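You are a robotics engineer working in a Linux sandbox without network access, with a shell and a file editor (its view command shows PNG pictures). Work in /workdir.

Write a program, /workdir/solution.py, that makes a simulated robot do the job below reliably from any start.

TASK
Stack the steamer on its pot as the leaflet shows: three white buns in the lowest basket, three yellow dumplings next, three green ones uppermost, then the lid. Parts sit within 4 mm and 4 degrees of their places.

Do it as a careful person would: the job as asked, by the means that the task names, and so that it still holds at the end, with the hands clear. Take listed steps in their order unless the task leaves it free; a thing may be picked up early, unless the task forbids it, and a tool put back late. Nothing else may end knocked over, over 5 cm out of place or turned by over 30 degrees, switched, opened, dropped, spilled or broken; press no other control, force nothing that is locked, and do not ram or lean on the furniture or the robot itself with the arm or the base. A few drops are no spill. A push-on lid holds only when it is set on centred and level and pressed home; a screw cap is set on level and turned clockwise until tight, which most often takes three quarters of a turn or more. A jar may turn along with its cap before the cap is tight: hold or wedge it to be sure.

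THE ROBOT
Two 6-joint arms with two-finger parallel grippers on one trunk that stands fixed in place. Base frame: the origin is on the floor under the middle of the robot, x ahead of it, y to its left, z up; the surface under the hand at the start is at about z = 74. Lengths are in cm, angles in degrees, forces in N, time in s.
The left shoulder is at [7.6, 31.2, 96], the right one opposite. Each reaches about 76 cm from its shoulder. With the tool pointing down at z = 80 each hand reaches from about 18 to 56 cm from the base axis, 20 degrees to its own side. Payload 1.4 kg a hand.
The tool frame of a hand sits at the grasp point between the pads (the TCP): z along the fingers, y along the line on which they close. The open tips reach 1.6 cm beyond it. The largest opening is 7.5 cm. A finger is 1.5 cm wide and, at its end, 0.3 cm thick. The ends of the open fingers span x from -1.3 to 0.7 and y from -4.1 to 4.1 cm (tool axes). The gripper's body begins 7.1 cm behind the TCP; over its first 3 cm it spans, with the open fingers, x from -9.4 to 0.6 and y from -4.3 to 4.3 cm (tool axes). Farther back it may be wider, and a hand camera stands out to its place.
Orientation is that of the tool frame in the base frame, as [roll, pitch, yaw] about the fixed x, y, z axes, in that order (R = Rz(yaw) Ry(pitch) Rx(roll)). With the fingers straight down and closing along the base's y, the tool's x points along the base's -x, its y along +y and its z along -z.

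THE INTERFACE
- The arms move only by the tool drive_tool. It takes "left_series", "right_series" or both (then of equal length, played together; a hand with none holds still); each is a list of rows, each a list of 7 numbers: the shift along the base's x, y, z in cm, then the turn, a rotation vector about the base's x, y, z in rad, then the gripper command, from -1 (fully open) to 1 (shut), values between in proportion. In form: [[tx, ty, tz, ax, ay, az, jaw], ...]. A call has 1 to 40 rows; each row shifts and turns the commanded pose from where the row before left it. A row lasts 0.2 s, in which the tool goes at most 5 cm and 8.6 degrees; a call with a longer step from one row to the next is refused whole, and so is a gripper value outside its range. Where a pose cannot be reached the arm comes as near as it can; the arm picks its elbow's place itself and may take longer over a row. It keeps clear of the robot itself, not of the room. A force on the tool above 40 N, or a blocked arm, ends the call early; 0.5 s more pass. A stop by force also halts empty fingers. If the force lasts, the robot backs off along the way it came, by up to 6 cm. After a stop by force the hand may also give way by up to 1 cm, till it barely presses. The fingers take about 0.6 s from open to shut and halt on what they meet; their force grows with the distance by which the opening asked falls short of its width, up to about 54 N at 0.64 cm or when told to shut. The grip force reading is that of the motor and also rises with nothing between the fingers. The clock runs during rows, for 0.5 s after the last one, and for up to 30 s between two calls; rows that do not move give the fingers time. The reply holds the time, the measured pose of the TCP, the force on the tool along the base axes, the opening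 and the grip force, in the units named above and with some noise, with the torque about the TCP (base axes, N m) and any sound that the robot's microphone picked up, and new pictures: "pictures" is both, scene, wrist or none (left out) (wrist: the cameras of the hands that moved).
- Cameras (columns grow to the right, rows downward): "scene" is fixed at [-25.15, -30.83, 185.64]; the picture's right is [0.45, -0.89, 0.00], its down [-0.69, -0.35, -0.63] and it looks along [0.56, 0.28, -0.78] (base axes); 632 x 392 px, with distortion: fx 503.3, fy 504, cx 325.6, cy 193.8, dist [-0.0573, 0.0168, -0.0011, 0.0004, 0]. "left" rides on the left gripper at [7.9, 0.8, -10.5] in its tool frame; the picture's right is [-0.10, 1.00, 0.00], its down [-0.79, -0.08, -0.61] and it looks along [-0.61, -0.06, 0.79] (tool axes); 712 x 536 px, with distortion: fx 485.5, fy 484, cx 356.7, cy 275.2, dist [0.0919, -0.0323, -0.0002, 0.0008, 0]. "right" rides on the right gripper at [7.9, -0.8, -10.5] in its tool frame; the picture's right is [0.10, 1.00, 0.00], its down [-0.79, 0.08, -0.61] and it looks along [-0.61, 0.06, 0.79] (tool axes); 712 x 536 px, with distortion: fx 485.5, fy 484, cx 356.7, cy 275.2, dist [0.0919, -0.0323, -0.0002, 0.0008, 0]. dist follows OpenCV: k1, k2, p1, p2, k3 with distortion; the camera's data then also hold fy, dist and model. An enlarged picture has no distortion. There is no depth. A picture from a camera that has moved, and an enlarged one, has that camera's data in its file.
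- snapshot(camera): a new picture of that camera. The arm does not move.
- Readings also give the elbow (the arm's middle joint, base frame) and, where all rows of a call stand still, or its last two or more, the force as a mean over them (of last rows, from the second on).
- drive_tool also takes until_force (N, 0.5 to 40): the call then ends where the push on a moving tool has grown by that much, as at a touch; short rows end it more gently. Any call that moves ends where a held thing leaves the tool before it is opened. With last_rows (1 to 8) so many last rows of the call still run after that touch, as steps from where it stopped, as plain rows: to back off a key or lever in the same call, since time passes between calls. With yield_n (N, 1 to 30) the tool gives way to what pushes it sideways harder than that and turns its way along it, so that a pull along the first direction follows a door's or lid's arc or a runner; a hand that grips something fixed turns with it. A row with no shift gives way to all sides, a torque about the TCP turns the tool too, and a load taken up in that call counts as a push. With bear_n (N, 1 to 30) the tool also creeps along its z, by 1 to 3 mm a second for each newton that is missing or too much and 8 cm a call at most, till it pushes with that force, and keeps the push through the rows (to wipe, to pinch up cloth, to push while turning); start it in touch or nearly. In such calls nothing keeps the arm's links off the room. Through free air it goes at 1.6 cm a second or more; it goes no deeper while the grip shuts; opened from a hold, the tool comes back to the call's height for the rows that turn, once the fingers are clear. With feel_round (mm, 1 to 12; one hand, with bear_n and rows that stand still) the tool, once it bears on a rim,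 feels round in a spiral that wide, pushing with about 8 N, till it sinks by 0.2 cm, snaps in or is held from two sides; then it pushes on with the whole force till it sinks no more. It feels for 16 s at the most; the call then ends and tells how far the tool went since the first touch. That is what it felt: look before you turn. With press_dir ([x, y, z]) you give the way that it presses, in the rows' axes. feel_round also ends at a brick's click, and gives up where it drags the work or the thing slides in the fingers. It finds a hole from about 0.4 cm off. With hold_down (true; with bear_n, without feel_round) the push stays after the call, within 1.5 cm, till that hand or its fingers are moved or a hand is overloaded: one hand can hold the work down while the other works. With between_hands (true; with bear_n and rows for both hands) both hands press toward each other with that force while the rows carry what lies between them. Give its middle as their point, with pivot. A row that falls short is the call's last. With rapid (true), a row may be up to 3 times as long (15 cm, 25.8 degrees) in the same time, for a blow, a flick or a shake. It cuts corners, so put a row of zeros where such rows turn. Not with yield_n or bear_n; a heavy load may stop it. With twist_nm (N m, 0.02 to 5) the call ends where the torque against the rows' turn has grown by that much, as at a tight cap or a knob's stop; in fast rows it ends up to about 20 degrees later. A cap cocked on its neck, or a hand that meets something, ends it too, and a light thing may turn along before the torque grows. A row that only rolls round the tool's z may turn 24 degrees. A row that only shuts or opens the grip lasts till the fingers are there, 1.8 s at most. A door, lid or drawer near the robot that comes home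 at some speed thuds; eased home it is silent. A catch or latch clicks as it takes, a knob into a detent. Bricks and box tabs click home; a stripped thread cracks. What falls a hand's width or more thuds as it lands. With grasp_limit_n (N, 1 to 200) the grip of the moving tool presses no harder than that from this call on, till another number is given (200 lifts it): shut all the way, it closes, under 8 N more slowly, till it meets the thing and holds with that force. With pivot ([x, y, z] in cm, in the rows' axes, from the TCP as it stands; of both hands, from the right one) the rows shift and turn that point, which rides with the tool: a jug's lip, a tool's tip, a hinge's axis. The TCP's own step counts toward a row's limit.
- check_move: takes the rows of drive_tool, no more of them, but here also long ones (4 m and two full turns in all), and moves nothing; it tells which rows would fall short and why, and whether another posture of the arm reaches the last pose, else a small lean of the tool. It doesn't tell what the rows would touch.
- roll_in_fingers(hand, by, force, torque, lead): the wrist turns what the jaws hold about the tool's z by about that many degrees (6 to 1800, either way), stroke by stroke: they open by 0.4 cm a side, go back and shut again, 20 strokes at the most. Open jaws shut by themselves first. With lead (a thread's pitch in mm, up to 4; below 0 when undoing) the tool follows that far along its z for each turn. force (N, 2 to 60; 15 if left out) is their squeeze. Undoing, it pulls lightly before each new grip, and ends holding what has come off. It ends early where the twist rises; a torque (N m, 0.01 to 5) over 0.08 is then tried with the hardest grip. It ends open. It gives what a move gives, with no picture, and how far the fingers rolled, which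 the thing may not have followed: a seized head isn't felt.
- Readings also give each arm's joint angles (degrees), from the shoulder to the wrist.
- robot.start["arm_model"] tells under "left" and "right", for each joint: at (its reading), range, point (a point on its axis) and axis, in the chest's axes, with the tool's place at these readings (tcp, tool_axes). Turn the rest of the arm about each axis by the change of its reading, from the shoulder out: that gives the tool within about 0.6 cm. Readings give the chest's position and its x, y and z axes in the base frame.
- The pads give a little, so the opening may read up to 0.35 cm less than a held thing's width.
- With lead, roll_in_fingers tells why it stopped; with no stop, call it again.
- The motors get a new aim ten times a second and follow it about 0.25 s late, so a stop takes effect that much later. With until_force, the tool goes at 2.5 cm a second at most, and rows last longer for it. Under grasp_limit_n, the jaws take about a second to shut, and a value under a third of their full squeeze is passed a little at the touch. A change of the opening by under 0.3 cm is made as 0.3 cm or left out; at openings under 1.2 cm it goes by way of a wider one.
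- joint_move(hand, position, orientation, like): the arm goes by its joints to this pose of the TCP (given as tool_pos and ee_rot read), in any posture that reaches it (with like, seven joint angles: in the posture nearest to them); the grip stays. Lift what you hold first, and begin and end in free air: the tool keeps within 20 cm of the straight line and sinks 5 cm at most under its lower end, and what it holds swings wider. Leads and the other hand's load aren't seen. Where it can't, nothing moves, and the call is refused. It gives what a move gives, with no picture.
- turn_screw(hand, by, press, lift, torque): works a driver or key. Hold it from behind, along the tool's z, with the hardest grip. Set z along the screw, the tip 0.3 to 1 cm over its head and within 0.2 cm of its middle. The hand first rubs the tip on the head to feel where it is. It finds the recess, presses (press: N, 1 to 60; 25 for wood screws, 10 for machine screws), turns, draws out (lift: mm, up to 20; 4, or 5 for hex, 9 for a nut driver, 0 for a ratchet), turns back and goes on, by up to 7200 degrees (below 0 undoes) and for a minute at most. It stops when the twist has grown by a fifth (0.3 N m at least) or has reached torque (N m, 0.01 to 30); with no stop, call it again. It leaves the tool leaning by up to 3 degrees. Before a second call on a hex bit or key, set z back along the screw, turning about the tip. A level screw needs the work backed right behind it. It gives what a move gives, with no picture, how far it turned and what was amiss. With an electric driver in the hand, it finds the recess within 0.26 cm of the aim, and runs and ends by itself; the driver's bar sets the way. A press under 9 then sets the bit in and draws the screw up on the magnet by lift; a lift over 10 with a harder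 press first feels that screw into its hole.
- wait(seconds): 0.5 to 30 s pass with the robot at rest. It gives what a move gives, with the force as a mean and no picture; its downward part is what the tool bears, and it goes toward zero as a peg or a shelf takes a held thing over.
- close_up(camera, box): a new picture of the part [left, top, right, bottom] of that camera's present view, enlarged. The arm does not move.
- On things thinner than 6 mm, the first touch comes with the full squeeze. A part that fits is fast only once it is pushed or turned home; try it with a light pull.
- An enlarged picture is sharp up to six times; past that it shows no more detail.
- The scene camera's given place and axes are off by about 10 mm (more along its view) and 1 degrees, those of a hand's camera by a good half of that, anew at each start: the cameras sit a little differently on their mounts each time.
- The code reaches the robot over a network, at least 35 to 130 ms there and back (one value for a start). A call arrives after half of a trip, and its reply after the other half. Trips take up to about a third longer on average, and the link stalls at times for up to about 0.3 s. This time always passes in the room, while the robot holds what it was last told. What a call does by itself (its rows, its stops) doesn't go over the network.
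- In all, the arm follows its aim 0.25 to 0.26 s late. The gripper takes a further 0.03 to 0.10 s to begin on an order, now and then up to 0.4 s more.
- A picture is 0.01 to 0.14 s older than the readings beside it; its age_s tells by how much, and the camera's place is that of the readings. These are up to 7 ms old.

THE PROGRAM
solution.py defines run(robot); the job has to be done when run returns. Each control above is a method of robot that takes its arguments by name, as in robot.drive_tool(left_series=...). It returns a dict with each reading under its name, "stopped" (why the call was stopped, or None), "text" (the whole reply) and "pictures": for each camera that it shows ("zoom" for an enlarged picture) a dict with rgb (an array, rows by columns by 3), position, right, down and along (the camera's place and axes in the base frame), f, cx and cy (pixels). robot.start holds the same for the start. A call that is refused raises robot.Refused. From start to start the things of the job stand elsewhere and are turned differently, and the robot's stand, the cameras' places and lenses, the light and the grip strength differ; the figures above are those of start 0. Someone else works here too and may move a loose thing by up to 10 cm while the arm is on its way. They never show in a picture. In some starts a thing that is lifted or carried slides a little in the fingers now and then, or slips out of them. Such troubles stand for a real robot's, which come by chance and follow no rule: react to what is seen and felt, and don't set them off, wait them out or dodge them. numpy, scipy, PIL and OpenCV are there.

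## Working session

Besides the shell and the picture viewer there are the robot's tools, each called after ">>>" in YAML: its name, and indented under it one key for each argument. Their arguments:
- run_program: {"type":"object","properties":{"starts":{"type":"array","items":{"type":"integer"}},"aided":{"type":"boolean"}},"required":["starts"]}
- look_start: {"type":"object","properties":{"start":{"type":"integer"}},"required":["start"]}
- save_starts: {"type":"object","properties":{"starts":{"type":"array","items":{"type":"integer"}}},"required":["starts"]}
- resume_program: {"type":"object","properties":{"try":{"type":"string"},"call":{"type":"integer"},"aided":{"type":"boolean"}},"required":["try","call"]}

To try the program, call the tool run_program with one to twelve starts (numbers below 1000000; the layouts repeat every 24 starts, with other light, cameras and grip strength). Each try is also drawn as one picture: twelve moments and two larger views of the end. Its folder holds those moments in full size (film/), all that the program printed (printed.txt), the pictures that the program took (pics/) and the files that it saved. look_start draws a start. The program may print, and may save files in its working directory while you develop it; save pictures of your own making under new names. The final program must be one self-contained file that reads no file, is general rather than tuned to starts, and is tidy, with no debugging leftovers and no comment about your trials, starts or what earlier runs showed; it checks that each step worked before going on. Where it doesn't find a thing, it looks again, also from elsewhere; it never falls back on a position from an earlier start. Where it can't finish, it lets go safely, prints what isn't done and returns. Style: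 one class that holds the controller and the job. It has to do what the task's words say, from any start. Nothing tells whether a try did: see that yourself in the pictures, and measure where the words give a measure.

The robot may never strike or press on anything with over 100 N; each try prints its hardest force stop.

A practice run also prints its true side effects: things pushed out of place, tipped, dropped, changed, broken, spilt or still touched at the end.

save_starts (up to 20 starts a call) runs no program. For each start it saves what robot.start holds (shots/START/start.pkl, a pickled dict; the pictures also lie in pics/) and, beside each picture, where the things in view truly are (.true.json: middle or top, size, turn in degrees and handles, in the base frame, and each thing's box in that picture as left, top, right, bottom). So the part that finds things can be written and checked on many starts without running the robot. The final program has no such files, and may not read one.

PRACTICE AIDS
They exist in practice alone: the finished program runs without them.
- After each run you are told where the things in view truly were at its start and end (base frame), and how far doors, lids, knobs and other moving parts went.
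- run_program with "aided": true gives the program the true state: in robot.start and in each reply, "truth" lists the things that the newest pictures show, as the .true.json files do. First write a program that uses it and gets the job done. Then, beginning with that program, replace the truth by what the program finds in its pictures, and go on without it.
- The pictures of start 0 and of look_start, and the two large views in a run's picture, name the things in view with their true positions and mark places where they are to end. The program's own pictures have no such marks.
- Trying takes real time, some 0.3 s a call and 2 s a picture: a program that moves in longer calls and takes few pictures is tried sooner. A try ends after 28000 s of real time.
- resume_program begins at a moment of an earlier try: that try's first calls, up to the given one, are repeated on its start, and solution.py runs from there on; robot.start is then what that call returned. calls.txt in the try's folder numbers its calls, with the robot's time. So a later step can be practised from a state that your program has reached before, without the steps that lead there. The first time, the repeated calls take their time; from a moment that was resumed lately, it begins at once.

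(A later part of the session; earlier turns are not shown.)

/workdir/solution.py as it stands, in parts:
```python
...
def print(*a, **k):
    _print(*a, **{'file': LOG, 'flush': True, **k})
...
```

```bash
cd /workdir; for r in 014 015 016 017 018; do echo == $r; sed -n '/^def run/,$p' runs/${r}_start0/solution.py | tail -12; cut -c1-420 runs/${r}_start0/printed.txt | head -9; done
```

```text
== 014
    s=robot.start
    print([k for k in s], s.get('left_gripper_width'), s.get('left_tool_pos'))
    def go(jaw,n=1,**k):
        r=robot.drive_tool(left_series=[[0,0,0,0,0,0,jaw]]*n,**k)
        b=[(t['centre'],t['size'],t['tilt']) for t in r.get('truth') or [] if 'bun' in t['name'] and t['centre'][1]>19]
        print(jaw,n,k,'->',r['clock'],r['left_gripper_width'],r['left_grip_force'],r['left_wrist_force'],r['stopped'],b)
        return r
    for i in range(4): r=go(1.0,3,grasp_limit_n=4)
    print(r['text'])
    go(1.0,1,pictures='wrist')
    go(-0.8,3)
    go(-0.8,1,pictures='wrist')
['stopped', 'text', 'clock', 'left_tool_pos', 'left_ee_rot', 'left_wrist_force', 'left_torque', 'left_gripper_width', 'left_grip_force', 'left_joint angles', 'left_elbow', 'right_tool_pos', 'right_ee_rot', 'right_wrist_force', 'right_torque', 'right_gripper_width', 'right_grip_force', 'right_joint angles', 'right_elbow', "left joints allow a turn about the tool's z of", 'chest position', 'chest axes', 'truth', 'pictu
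1.0 3 {'grasp_limit_n': 4} -> 344.1 4.03 2.7 [-1.5, 1.3, 0.6] None [([60.2, 21.8, 76.9], [4.6, 4.6, 3.4], 0)]
1.0 3 {'grasp_limit_n': 4} -> 345.9 3.43 10.0 [-1.5, 0.8, 0.3] None [([60.2, 21.8, 76.9], [4.6, 4.6, 3.4], 0)]
1.0 3 {'grasp_limit_n': 4} -> 347.8 2.88 3.2 [-2.5, 1.2, 0.2] None [([60.3, 21.7, 76.9], [4.6, 4.6, 3.4], 1)]
1.0 3 {'grasp_limit_n': 4} -> 349.1 2.95 7.6 [-2.2, 0.5, -0.3] None [([60.3, 21.7, 76.9], [4.6, 4.6, 3.4], 1)]
clock: 349.1
left_tool_pos: [59.44, 21.92, 78.18]
left_ee_rot: [175.3, 50.0, 138.3]
left_wrist_force: [-2.2, 0.5, -0.3]
== 015
def run(robot):
    go=mk(robot)
    go(0,3,grasp_limit_n=4)
    for i in range(5): go(0,1)
    print()
    go(6.8,1)
0.00 3 [4] t344.1 4.03 2.7  | 0.00 1 [] t345.9 3.43 10.0  | 0.00 1 [] t347.2 2.99 14.7  | 0.00 1 [] t348.6 2.95 7.2  | 0.00 1 [] t349.4 2.95 7.6  | 0.00 1 [] t350.2 2.95 6.8  | 
6.80 1 [] t351.3 6.84 0.1  | 
== 016
def run(robot):
    go=mk(robot)
    for w in (4.9,4.55,4.2,3.85):
        go(w,1,grasp_limit_n=4); go(w,2); print()
    go(6.8,1); print()
    for w in (4.0,3.9,3.8,3.7,3.6):
        go(w,1,grasp_limit_n=4); go(w,2); go(w,4); go(5.2,1); print()
    for w in (4.0,3.9,3.8):
        go(w,1,grasp_limit_n=200); go(w,2); go(w,4); go(5.2,1); print()
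4.90 1 [4] t343.1 4.95 0.1  | 4.90 2 [] t344.1 4.95 0.0  | 
4.55 1 [4] t345.4 4.55 0.2  | 4.55 2 [] t346.5 4.55 0.1  | 
4.20 1 [4] t348.0 4.18 1.4 stopped in row 1 (left hand): the held thing left the tool; the commanded pose is now the measured one | 4.20 2 [] t349.0 4.18 1.3  | 
3.85 1 [4] t350.8 3.52 6.2 stopped in row 1 (left hand): the held thing left the tool; the commanded pose is now the measured one | 3.85 2 [] t351.8 3.87 1.4  | 
6.80 1 [] t352.9 6.75 0.1  | 
4.00 1 [4] t355.3 3.98 0.6  | 4.00 2 [] t356.4 3.96 0.3  | 4.00 4 [] t357.8 3.96 0.6  | 5.20 1 [] t358.8 5.17 0.0  | 
3.90 1 [4] t360.2 3.89 0.9  | 3.90 2 [] t360.8 3.87 0.6 stopped in row 1 (left hand): the held thing left the tool; the commanded pose is now the measured one | 3.90 4 [] t362.3 3.87 0.5  | 5.20 1 [] t363.3 5.17 0.1  | 
3.80 1 [4] t364.7 3.76 11.0  | 3.80 2 [] t365.2 3.54 3.0 stopped in row 1 (left hand): the held thing left the tool; the commanded pose is now the measured one | 3.80 4 [] t367.1 3.83 0.9  | 5.20 1 [] t368.1 5.24 0.0  | 
3.70 1 [4] t369.8 3.72 2.3  | 3.70 2 [] t370.4 3.7 1.1 stopped in row 1 (left hand): the held thing left the tool; the commanded pose is now the measured one | 3.70 4 [] t371.8 3.7 1.4  | 5.20 1 [] t372.8 5.19 0.1  | 
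== 017
def run(robot):
    go=mk(robot)
    go(5.2,1,grasp_limit_n=200); print()
    for w in (4.4,4.2,4.0,3.9,3.8,3.7,3.6,3.5,3.4,3.3,3.2,4.0):
        go(w,2); go(w,3); go(5.0,1); go(4.2,2); go(5.0,1); print()
5.20 1 [200] t342.3 5.15 0.1  | 
4.40 2 [] t343.8 4.25 1.3 stopped in row 2 (left hand): the held thing left the tool; the commanded pose is now the measured one | 4.40 3 [] t345.0 4.25 0.8  | 5.00 1 [] t345.8 5.04 0.1  | 4.20 2 [] t346.9 4.22 0.1 stopped in row 2 (left hand): the held thing left the tool; the commanded pose is now the measured one | 5.00 1 [] t347.8 5.04 0.1  | 
4.20 2 [] t348.7 4.03 1.8 stopped in row 2 (left hand): the held thing left the tool; the commanded pose is now the measured one | 4.20 3 [] t349.9 4.03 1.3  | 5.00 1 [] t350.9 5.04 0.0  | 4.20 2 [] t352.0 4.03 1.3 stopped in row 1 (left hand): the held thing left the tool; the commanded pose is now the measured one | 5.00 1 [] t352.8 5.02 0.1  | 
4.00 2 [] t353.8 3.89 1.9 stopped in row 2 (left hand): the held thing left the tool; the commanded pose is now the measured one | 4.00 3 [] t355.0 3.89 1.5  | 5.00 1 [] t356.0 4.99 0.1  | 4.20 2 [] t357.1 4.2 0.7  | 5.00 1 [] t357.9 5.02 0.0  | 
3.90 2 [] t359.0 3.76 3.2 stopped in row 2 (left hand): the held thing left the tool; the commanded pose is now the measured one | 3.90 3 [] t360.2 3.76 2.6  | 5.00 1 [] t361.3 4.95 0.1  | 4.20 2 [] t362.3 4.18 0.7 stopped in row 2 (left hand): the held thing left the tool; the commanded pose is now the measured one | 5.00 1 [] t363.1 4.97 0.0  | 
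3.80 2 [] t364.6 3.83 2.7 stopped in row 2 (left hand): the held thing left the tool; the commanded pose is now the measured one | 3.80 3 [] t365.8 3.83 2.3  | 5.00 1 [] t366.8 5.02 0.0  | 4.20 2 [] t368.8 4.31 0.6  | 5.00 1 [] t370.1 5.04 0.1  | 
3.70 2 [] t371.2 3.72 0.4 stopped in row 2 (left hand): the held thing left the tool; the commanded pose is now the measured one | 3.70 3 [] t372.4 3.74 0.8  | 5.00 1 [] t373.5 5.04 0.1  | 4.20 2 [] t374.5 4.22 0.1  | 5.00 1 [] t375.3 5.04 0.1  | 
3.60 2 [] t376.4 3.5 2.4 stopped in row 2 (left hand): the held thing left the tool; the commanded pose is now the measured one | 3.60 3 [] t377.6 3.5 1.9  | 5.00 1 [] t378.7 4.99 0.1  | 4.20 2 [] t379.9 4.18 0.0  | 5.00 1 [] t380.9 4.99 0.0  | 
3.50 2 [] t382.2 3.52 1.9  | 3.50 3 [] t383.6 3.52 2.0  | 5.00 1 [] t384.6 5.04 0.1  | 4.20 2 [] t385.8 4.22 0.0  | 5.00 1 [] t386.9 5.04 0.0  | 
== 018
def run(robot):
    go=mk(robot)
    def mv(d):
        r=robot.drive_tool(left_series=[[*(np.array(d)/2).tolist(),0,0,0,-0.8]]*2); print('POS',r['left_tool_pos'],[t['centre'] for t in r['truth'] if 'bun' in t['name'] and t['centre'][1]>19])
    def cyc(f):
        go(0,1,grasp_limit_n=f)
        for i in range(4): go(0,1)
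        go(6.75,1); print()
    cyc(1)
    cyc(2)
    mv([0.25,-0.18,-0.35])
    cyc(2); cyc(3); cyc(4)
0.00 1 [1] t343.7 4.38 1.1  | 0.00 1 [] t344.5 4.36 0.9  | 0.00 1 [] t345.4 4.36 0.8  | 0.00 1 [] t346.2 4.36 0.9  | 0.00 1 [] t347.0 4.36 0.6  | 6.75 1 [] t348.0 6.75 0.2  | 
0.00 1 [2] t350.4 4.09 6.3  | 0.00 1 [] t351.2 4.03 2.1  | 0.00 1 [] t352.1 4.03 3.0  | 0.00 1 [] t352.9 4.03 2.4  | 0.00 1 [] t353.8 4.03 1.4  | 6.75 1 [] t354.8 6.73 0.1  | 
POS [59.35, 21.74, 78.06] [[60.1, 21.7, 76.9]]
0.00 1 [2] t358.1 4.29 2.1  | 0.00 1 [] t359.4 3.83 3.6  | 0.00 1 [] t360.2 3.83 4.5  | 0.00 1 [] t361.1 3.83 4.2  | 0.00 1 [] t361.9 3.83 4.7  | 6.75 1 [] t362.9 6.71 0.1  | 
0.00 1 [3] t365.3 4.07 6.0  | 0.00 1 [] t366.2 3.98 2.5  | 0.00 1 [] t367.0 3.98 2.8  | 0.00 1 [] t367.8 3.98 2.7  | 0.00 1 [] t368.7 3.98 3.2  | 6.75 1 [] t369.7 6.8 0.0  | 
0.00 1 [4] t372.1 4.0 4.2  | 0.00 1 [] t372.9 3.96 3.2  | 0.00 1 [] t373.7 3.96 3.5  | 0.00 1 [] t374.6 3.96 3.3  | 0.00 1 [] t375.4 3.96 3.0  | 6.75 1 [] t376.4 6.78 0.1  | 
```

```bash
cd /workdir; cat > dev/g1.py <<'E'
import numpy as np
def run(robot):
    def go(w,n=1,d=(0,0,0),**k):
        jaw=max(1-2*w/7.5,-1)
        r=robot.drive_tool(left_series=[[*d,0,0,0,jaw]]*n,**k)
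        t=r['clock']-go.t; go.t=r['clock']
        print('%.2f>%.2f/%.1f(%.1f)%s'%(w,r['left_gripper_width'],r['left_grip_force'],t,'!' if r['stopped'] else ''),end=' ')
        return r
    go.t=robot.start['clock']
    go(5.1,1,grasp_limit_n=200); print()
    for i in range(24):
        go(4.1,1); go(4.1,1); go(5.1,1)
        if i%2: print()
E
cp dev/g1.py solution.py
```

```text
(no output)
```

>>> resume_program:
  try: "013_start0"
  call: 205

```text
start 0: the program ran to its end; ended at 413 s after 73 calls; force stops 0; side effects: none; picture: runs/021_start0/film.png
truly, at the start (base frame, cm): steamer pot middle [63.3, 3.9, 77.0], turned -135.0 degrees; steamer basket middle [71.9, 37.6, 76.9], turned -135.0 degrees; pork bun middle [60.1, 21.7, 76.9], turned -96.0 degrees; pork bun middle [41.0, 12.0, 76.9], turned 104.0 degrees; pork bun middle [54.2, 16.0, 76.9], turned -16.0 degrees; steamer basket middle [80.5, 16.2, 76.9], turned -124.0 degrees; shumai dumpling middle [35.1, 6.3, 76.8], turned -176.0 degrees; shumai dumpling middle [58.8, 29.0, 76.8], turned -136.0 degrees; shumai dumpling middle [48.2, 10.3, 76.8], turned 64.0 degrees; steamer basket middle [46.4, -15.9, 76.9], turned -70.0 degrees; cabbage dumpling middle [52.8, 23.3, 76.8], turned -56.0 degrees; cabbage dumpling middle [42.3, 4.7, 76.8], turned 144.0 degrees; cabbage dumpling middle [46.9, 17.6, 76.8], turned 24.0 degrees; steamer lid middle [27.6, -7.6, 76.9], turned -133.0 degrees; dumpling board middle [49.1, 15.4, 74.6], turned -136.0 degrees
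truly, at the end (base frame, cm): steamer pot middle [63.3, 3.8, 77.0], turned -135.0 degrees; steamer basket middle [63.4, 3.9, 82.1], turned -135.0 degrees; pork bun middle [60.2, 21.8, 76.9], turned -95.0 degrees; pork bun middle [41.0, 12.0, 76.9], turned 104.0 degrees; pork bun middle [54.2, 16.0, 76.9], turned -16.0 degrees; steamer basket middle [80.5, 16.2, 76.9], turned -124.0 degrees; shumai dumpling middle [35.1, 6.3, 76.8], turned -176.0 degrees; shumai dumpling middle [58.8, 29.0, 76.8], turned -136.0 degrees; shumai dumpling middle [48.2, 10.3, 76.8], turned 64.0 degrees; steamer basket middle [46.4, -15.9, 76.9], turned -70.0 degrees; cabbage dumpling middle [52.8, 23.3, 76.8], turned -56.0 degrees; cabbage dumpling middle [42.3, 4.7, 76.8], turned 144.0 degrees; cabbage dumpling middle [46.9, 17.6, 76.8], turned 24.0 degrees; steamer lid middle [27.6, -7.6, 76.9], turned -133.0 degrees; dumpling board middle [49.1, 15.4, 74.6], turned -136.0 degrees; steamer leaflet middle [76.0, -20.6, 87.3], turned -129.0 degrees
5.10>5.06/0.1(1.0) 
4.10>4.00/2.6(1.5)! 4.10>4.00/2.2(0.9) 5.10>5.10/0.1(0.8) 4.10>3.94/3.5(1.1)! 4.10>3.94/3.7(0.8) 5.10>5.15/0.1(1.1) 
4.10>4.07/1.9(1.1)! 4.10>4.07/2.1(0.9) 5.10>5.08/0.1(0.8) 4.10>4.11/2.4(1.3)! 4.10>4.11/1.9(0.8) 5.10>5.10/0.1(1.0) 
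4.10>3.98/2.3(1.2)! 4.10>3.98/2.9(0.8) 5.10>5.08/0.0(0.8) 4.10>4.11/2.2(1.3)! 4.10>4.11/1.5(0.8) 5.10>5.10/0.1(1.5) 
4.10>3.98/2.5(1.1)! 4.10>3.98/2.8(0.8) 5.10>5.10/0.1(1.0) 4.10>4.14/1.5(1.1) 4.10>4.14/2.0(0.8) 5.10>5.13/0.1(1.0) 
4.10>4.05/2.6(1.1)! 4.10>4.05/2.4(0.9) 5.10>5.06/0.0(1.0) 4.10>4.05/1.7(1.2)! 4.10>4.05/2.1(0.8) 5.10>5.15/0.1(1.0) 
4.10>4.05/2.5(1.1)! 4.10>4.05/2.1(0.9) 5.10>5.15/0.1(1.0) 4.10>4.03/2.4(1.1)! 4.10>4.05/2.6(0.8) 5.10>5.15/0.0(1.1) 
4.10>4.00/2.5(0.9)! 4.10>4.03/2.8(0.8) 5.10>5.13/0.0(1.1) 4.10>3.96/2.7(1.1)! 4.10>3.98/2.7(0.8) 5.10>5.06/0.1(0.8) 
4.10>4.11/1.6(1.3)! 4.10>4.11/1.4(1.0) 5.10>5.10/0.1(1.1) 4.10>3.94/3.7(1.2)! 4.10>3.94/2.9(0.9) 5.10>5.15/0.1(1.0) 
4.10>4.03/2.5(1.0)! 4.10>4.03/2.1(0.8) 5.10>5.13/0.1(1.1) 4.10>4.00/2.7(1.0)! 4.10>4.00/2.6(0.8) 5.10>5.10/0.0(1.0) 
4.10>4.14/1.6(1.1) 4.10>4.14/1.7(0.8) 5.10>5.15/0.1(1.0) 4.10>4.03/2.2(1.1)! 4.10>4.03/2.3(0.9) 5.10>5.13/0.1(0.8) 
4.10>4.00/2.7(1.0)! 4.10>4.00/2.1(0.9) 5.10>5.10/0.0(1.0) 4.10>4.14/2.0(1.0) 4.10>4.14/2.1(0.8) 5.10>5.13/0.1(1.1) 
4.10>4.07/2.5(0.8) 4.10>4.07/2.7(0.5)! 5.10>5.06/0.0(1.0) 4.10>4.11/1.7(1.3)! 4.10>4.11/1.4(0.8) 5.10>5.10/0.0(1.0)
```

```bash
cd /workdir; cat > solution.py <<'E'
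import numpy as np
def run(robot):
    def go(w,n=1,d=(0,0,0),**k):
        jaw=max(1-2*w/7.5,-1)
        r=robot.drive_tool(left_series=[[*d,0,0,0,jaw]]*n,**k)
        t=r['clock']-go.t; go.t=r['clock']
        print('%.2f>%.2f/%.1f(%.1f)%s'%(w,r['left_gripper_width'],r['left_grip_force'],t,'!' if r['stopped'] else ''),end=' ')
        return r
    go.t=robot.start['clock']
    go(5.1,1,grasp_limit_n=200); print()
    for i in range(10):
        go(4.15,1); go(0,1,grasp_limit_n=1); go(0,1); go(0,1); go(5.1,1,grasp_limit_n=200); print()
E
```

```text
(no output)
```

>>> resume_program:
  try: "013_start0"
  call: 205

```text
start 0: the program ran to its end; ended at 389 s after 51 calls; force stops 0; side effects: st bun0 broken; picture: runs/022_start0/film.png
truly, at the start (base frame, cm): steamer pot middle [63.3, 3.9, 77.0], turned -135.0 degrees; steamer basket middle [71.9, 37.6, 76.9], turned -135.0 degrees; pork bun middle [60.1, 21.7, 76.9], turned -96.0 degrees; pork bun middle [41.0, 12.0, 76.9], turned 104.0 degrees; pork bun middle [54.2, 16.0, 76.9], turned -16.0 degrees; steamer basket middle [80.5, 16.2, 76.9], turned -124.0 degrees; shumai dumpling middle [35.1, 6.3, 76.8], turned -176.0 degrees; shumai dumpling middle [58.8, 29.0, 76.8], turned -136.0 degrees; shumai dumpling middle [48.2, 10.3, 76.8], turned 64.0 degrees; steamer basket middle [46.4, -15.9, 76.9], turned -70.0 degrees; cabbage dumpling middle [52.8, 23.3, 76.8], turned -56.0 degrees; cabbage dumpling middle [42.3, 4.7, 76.8], turned 144.0 degrees; cabbage dumpling middle [46.9, 17.6, 76.8], turned 24.0 degrees; steamer lid middle [27.6, -7.6, 76.9], turned -133.0 degrees; dumpling board middle [49.1, 15.4, 74.6], turned -136.0 degrees
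truly, at the end (base frame, cm): steamer pot middle [63.3, 3.8, 77.0], turned -135.0 degrees; steamer basket middle [63.4, 3.9, 82.1], turned -135.0 degrees; pork bun middle [60.2, 21.8, 76.9], turned -95.0 degrees; pork bun middle [41.0, 12.0, 76.9], turned 104.0 degrees; pork bun middle [54.2, 16.0, 76.9], turned -16.0 degrees; steamer basket middle [80.5, 16.2, 76.9], turned -124.0 degrees; shumai dumpling middle [35.1, 6.3, 76.8], turned -176.0 degrees; shumai dumpling middle [58.8, 29.0, 76.8], turned -136.0 degrees; shumai dumpling middle [48.2, 10.3, 76.8], turned 64.0 degrees; steamer basket middle [46.4, -15.9, 76.9], turned -70.0 degrees; cabbage dumpling middle [52.8, 23.3, 76.8], turned -56.0 degrees; cabbage dumpling middle [42.3, 4.7, 76.8], turned 144.0 degrees; cabbage dumpling middle [46.9, 17.6, 76.8], turned 24.0 degrees; steamer lid middle [27.6, -7.6, 76.9], turned -133.0 degrees; dumpling board middle [49.1, 15.4, 74.6], turned -136.0 degrees; steamer leaflet middle [76.0, -20.6, 87.3], turned -129.0 degrees
5.10>5.06/0.1(1.0) 
4.15>4.18/1.6(1.0) 0.00>4.18/1.6(0.8) 0.00>4.18/2.0(0.9) 0.00>4.18/1.9(0.8) 5.10>5.08/0.0(1.0) 
4.15>4.00/2.5(1.5)! 0.00>4.00/2.6(0.8) 0.00>4.00/2.0(0.8) 0.00>4.00/2.7(0.9) 5.10>5.10/0.1(1.0) 
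4.15>4.14/1.4(1.2)! 0.00>4.14/1.8(0.8) 0.00>4.14/1.6(0.9) 0.00>4.14/1.7(0.8) 5.10>5.15/0.0(1.0) 
4.15>4.18/1.5(1.1) 0.00>4.18/1.5(0.8) 0.00>4.18/1.4(0.8) 0.00>4.18/0.7(0.8) 5.10>5.06/0.0(1.0) 
4.15>4.07/2.1(1.1)! 0.00>4.09/1.9(0.8) 0.00>4.09/2.2(0.9) 0.00>4.09/2.2(0.8) 5.10>5.08/0.1(1.0) 
4.15>3.37/9.9(1.1)! 0.00>3.15/4.4(1.3) 0.00>3.28/5.6(0.9) 0.00>3.30/5.8(0.8) 5.10>5.10/0.1(0.8) 
4.15>4.20/0.1(0.8) 0.00>3.92/0.4(1.0) 0.00>3.92/1.1(0.8) 0.00>3.92/0.9(0.9) 5.10>5.10/0.0(1.0) 
4.15>4.11/0.0(1.1) 0.00>3.74/1.6(1.0) 0.00>3.74/1.8(0.9) 0.00>3.74/1.4(0.8) 5.10>5.15/0.0(1.0) 
4.15>4.14/0.0(1.1) 0.00>3.76/1.9(1.0) 0.00>3.76/1.0(0.9) 0.00>3.76/0.9(0.8) 5.10>5.06/0.1(1.0) 
4.15>4.16/0.2(1.0) 0.00>3.78/1.0(1.1) 0.00>3.78/1.4(0.8) 0.00>3.78/1.4(0.8) 5.10>5.08/0.1(1.1)
```

```bash
cd /workdir; cat > solution.py <<'E'
import numpy as np
def run(robot):
    def show(w,r):
        t=r['clock']-go.t; go.t=r['clock']
        print('%s>%.2f/%.1f(%.1f)%s'%(w,r['left_gripper_width'],r['left_grip_force'],t,'!' if r['stopped'] else ''),end=' ')
        return r
    def go(w,n=1,d=(0,0,0),**k):
        jaw=max(1-2*w/7.5,-1)
        return show(w,robot.drive_tool(left_series=[[*d,0,0,0,jaw]]*n,**k))
    def wait(): return show('w',robot.wait(seconds=0.5))
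    go.t=robot.start['clock']
    go(6.8,5,(0,0,1),grasp_limit_n=200); print()
    for f in (1,2,4):
        go(7.5,1); go(0,1,(0,0,.05),grasp_limit_n=f)
        for i in range(7): wait()
        print()
    go(5.1,1,grasp_limit_n=200); print()
    for i in range(12):
        go(4.15,1,(0,0,.05)); wait(); wait(); go(5.1,1); print()
    for i in range(6):
        go(3.0,1,(0,0,.05)); wait(); wait(); go(5.1,1); print()
E
```

```text
(no output)
```

>>> resume_program:
  try: "013_start0"
  call: 205

```text
start 0: the program ran to its end; ended at 465 s after 101 calls; force stops 0; side effects: none; picture: runs/023_start0/film.png
truly, at the start (base frame, cm): steamer pot middle [63.3, 3.9, 77.0], turned -135.0 degrees; steamer basket middle [71.9, 37.6, 76.9], turned -135.0 degrees; pork bun middle [60.1, 21.7, 76.9], turned -96.0 degrees; pork bun middle [41.0, 12.0, 76.9], turned 104.0 degrees; pork bun middle [54.2, 16.0, 76.9], turned -16.0 degrees; steamer basket middle [80.5, 16.2, 76.9], turned -124.0 degrees; shumai dumpling middle [35.1, 6.3, 76.8], turned -176.0 degrees; shumai dumpling middle [58.8, 29.0, 76.8], turned -136.0 degrees; shumai dumpling middle [48.2, 10.3, 76.8], turned 64.0 degrees; steamer basket middle [46.4, -15.9, 76.9], turned -70.0 degrees; cabbage dumpling middle [52.8, 23.3, 76.8], turned -56.0 degrees; cabbage dumpling middle [42.3, 4.7, 76.8], turned 144.0 degrees; cabbage dumpling middle [46.9, 17.6, 76.8], turned 24.0 degrees; steamer lid middle [27.6, -7.6, 76.9], turned -133.0 degrees; dumpling board middle [49.1, 15.4, 74.6], turned -136.0 degrees
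truly, at the end (base frame, cm): steamer pot middle [63.3, 3.8, 77.0], turned -135.0 degrees; steamer basket middle [63.4, 3.9, 82.1], turned -135.0 degrees; pork bun middle [60.1, 21.7, 76.9], turned -96.0 degrees; pork bun middle [41.0, 12.0, 76.9], turned 104.0 degrees; pork bun middle [54.2, 16.0, 76.9], turned -16.0 degrees; steamer basket middle [80.5, 16.2, 76.9], turned -124.0 degrees; shumai dumpling middle [35.1, 6.3, 76.8], turned -176.0 degrees; shumai dumpling middle [58.8, 29.0, 76.8], turned -136.0 degrees; shumai dumpling middle [48.2, 10.3, 76.8], turned 64.0 degrees; steamer basket middle [46.4, -15.9, 76.9], turned -70.0 degrees; cabbage dumpling middle [52.8, 23.3, 76.8], turned -56.0 degrees; cabbage dumpling middle [42.3, 4.7, 76.8], turned 144.0 degrees; cabbage dumpling middle [46.9, 17.6, 76.8], turned 24.0 degrees; steamer lid middle [27.6, -7.6, 76.9], turned -133.0 degrees; dumpling board middle [49.1, 15.4, 74.6], turned -136.0 degrees; steamer leaflet middle [76.0, -20.6, 87.3], turned -129.0 degrees
6.8>6.84/0.0(1.6) 
7.5>7.46/0.1(1.0) 0>0.00/20.3(5.4) w>0.00/20.3(1.1) w>0.00/20.8(1.2) w>0.00/21.7(1.1) w>0.00/20.9(1.1) w>0.00/19.7(1.1) w>0.00/20.4(1.1) w>0.00/20.2(1.2) 
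7.5>7.50/0.1(1.2) 0>0.00/0.0(5.4) w>0.00/0.1(1.1) w>0.00/0.1(1.1) w>0.00/0.1(1.1) w>0.00/0.0(1.1) w>0.00/0.1(1.2) w>0.00/0.0(1.1) w>0.00/0.0(1.1) 
7.5>7.50/0.1(1.2) 0>0.00/11.4(5.6) w>0.00/11.3(1.2) w>0.00/11.4(1.0) w>0.00/11.3(1.2) w>0.00/11.2(1.1) w>0.00/10.8(1.2) w>0.00/11.1(1.1) w>0.00/11.6(1.1) 
5.1>5.08/0.0(1.2) 
4.15>4.18/0.0(1.0) w>4.18/0.0(1.1) w>4.18/0.1(1.2) 5.1>5.08/0.1(1.0) 
4.15>4.18/0.1(1.0) w>4.18/0.1(1.2) w>4.18/0.1(1.1) 5.1>5.08/0.1(1.0) 
4.15>4.18/0.2(1.1) w>4.18/0.1(1.1) w>4.18/0.0(1.1) 5.1>5.08/0.0(1.0) 
4.15>4.18/0.1(1.0) w>4.18/0.1(1.2) w>4.18/0.1(1.1) 5.1>5.08/0.0(1.0) 
4.15>4.18/0.1(1.1) w>4.18/0.0(1.1) w>4.18/0.0(1.1) 5.1>5.08/0.0(1.0) 
4.15>4.18/0.0(1.1) w>4.18/0.0(1.1) w>4.18/0.0(1.2) 5.1>5.08/0.0(1.0) 
4.15>4.18/0.1(1.0) w>4.18/0.2(1.1) w>4.18/0.1(1.1) 5.1>5.08/0.0(1.1) 
4.15>4.18/0.1(0.8) w>4.18/0.0(1.1) w>4.18/0.1(1.1) 5.1>5.08/0.0(1.0) 
4.15>4.18/0.1(1.1) w>4.18/0.0(1.1) w>4.18/0.0(1.1) 5.1>5.08/0.0(1.0) 
4.15>4.18/0.1(1.0) w>4.18/0.0(1.1) w>4.18/0.0(1.1) 5.1>5.08/0.1(1.1) 
4.15>4.18/0.0(1.0) w>4.18/0.2(1.1) w>4.18/0.1(1.1) 5.1>5.08/0.2(1.0) 
4.15>4.18/0.2(1.1) w>4.18/0.0(1.1) w>4.18/0.2(1.1) 5.1>5.08/0.1(1.0) 
3.0>2.99/0.0(1.0) w>2.99/0.0(1.2) w>2.99/0.1(1.1) 5.1>5.08/0.1(1.0) 
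3.0>2.99/0.0(1.0) w>2.99/0.0(1.1) w>2.99/0.1(1.2) 5.1>5.08/0.1(1.0) 
3.0>2.99/0.1(1.0) w>2.99/0.1(1.1) w>2.99/0.0(1.1) 5.1>5.08/0.1(1.0) 
3.0>2.99/0.1(1.1) w>2.99/0.1(1.1) w>2.99/0.0(1.1) 5.1>5.08/0.1(1.0) 
3.0>2.99/0.0(1.1) w>2.99/0.1(1.1) w>2.99/0.0(1.1) 5.1>5.08/0.1(1.0) 
3.0>2.99/0.0(1.0) w>2.99/0.0(1.1) w>2.99/0.1(1.1) 5.1>5.08/0.1(1.1)
```

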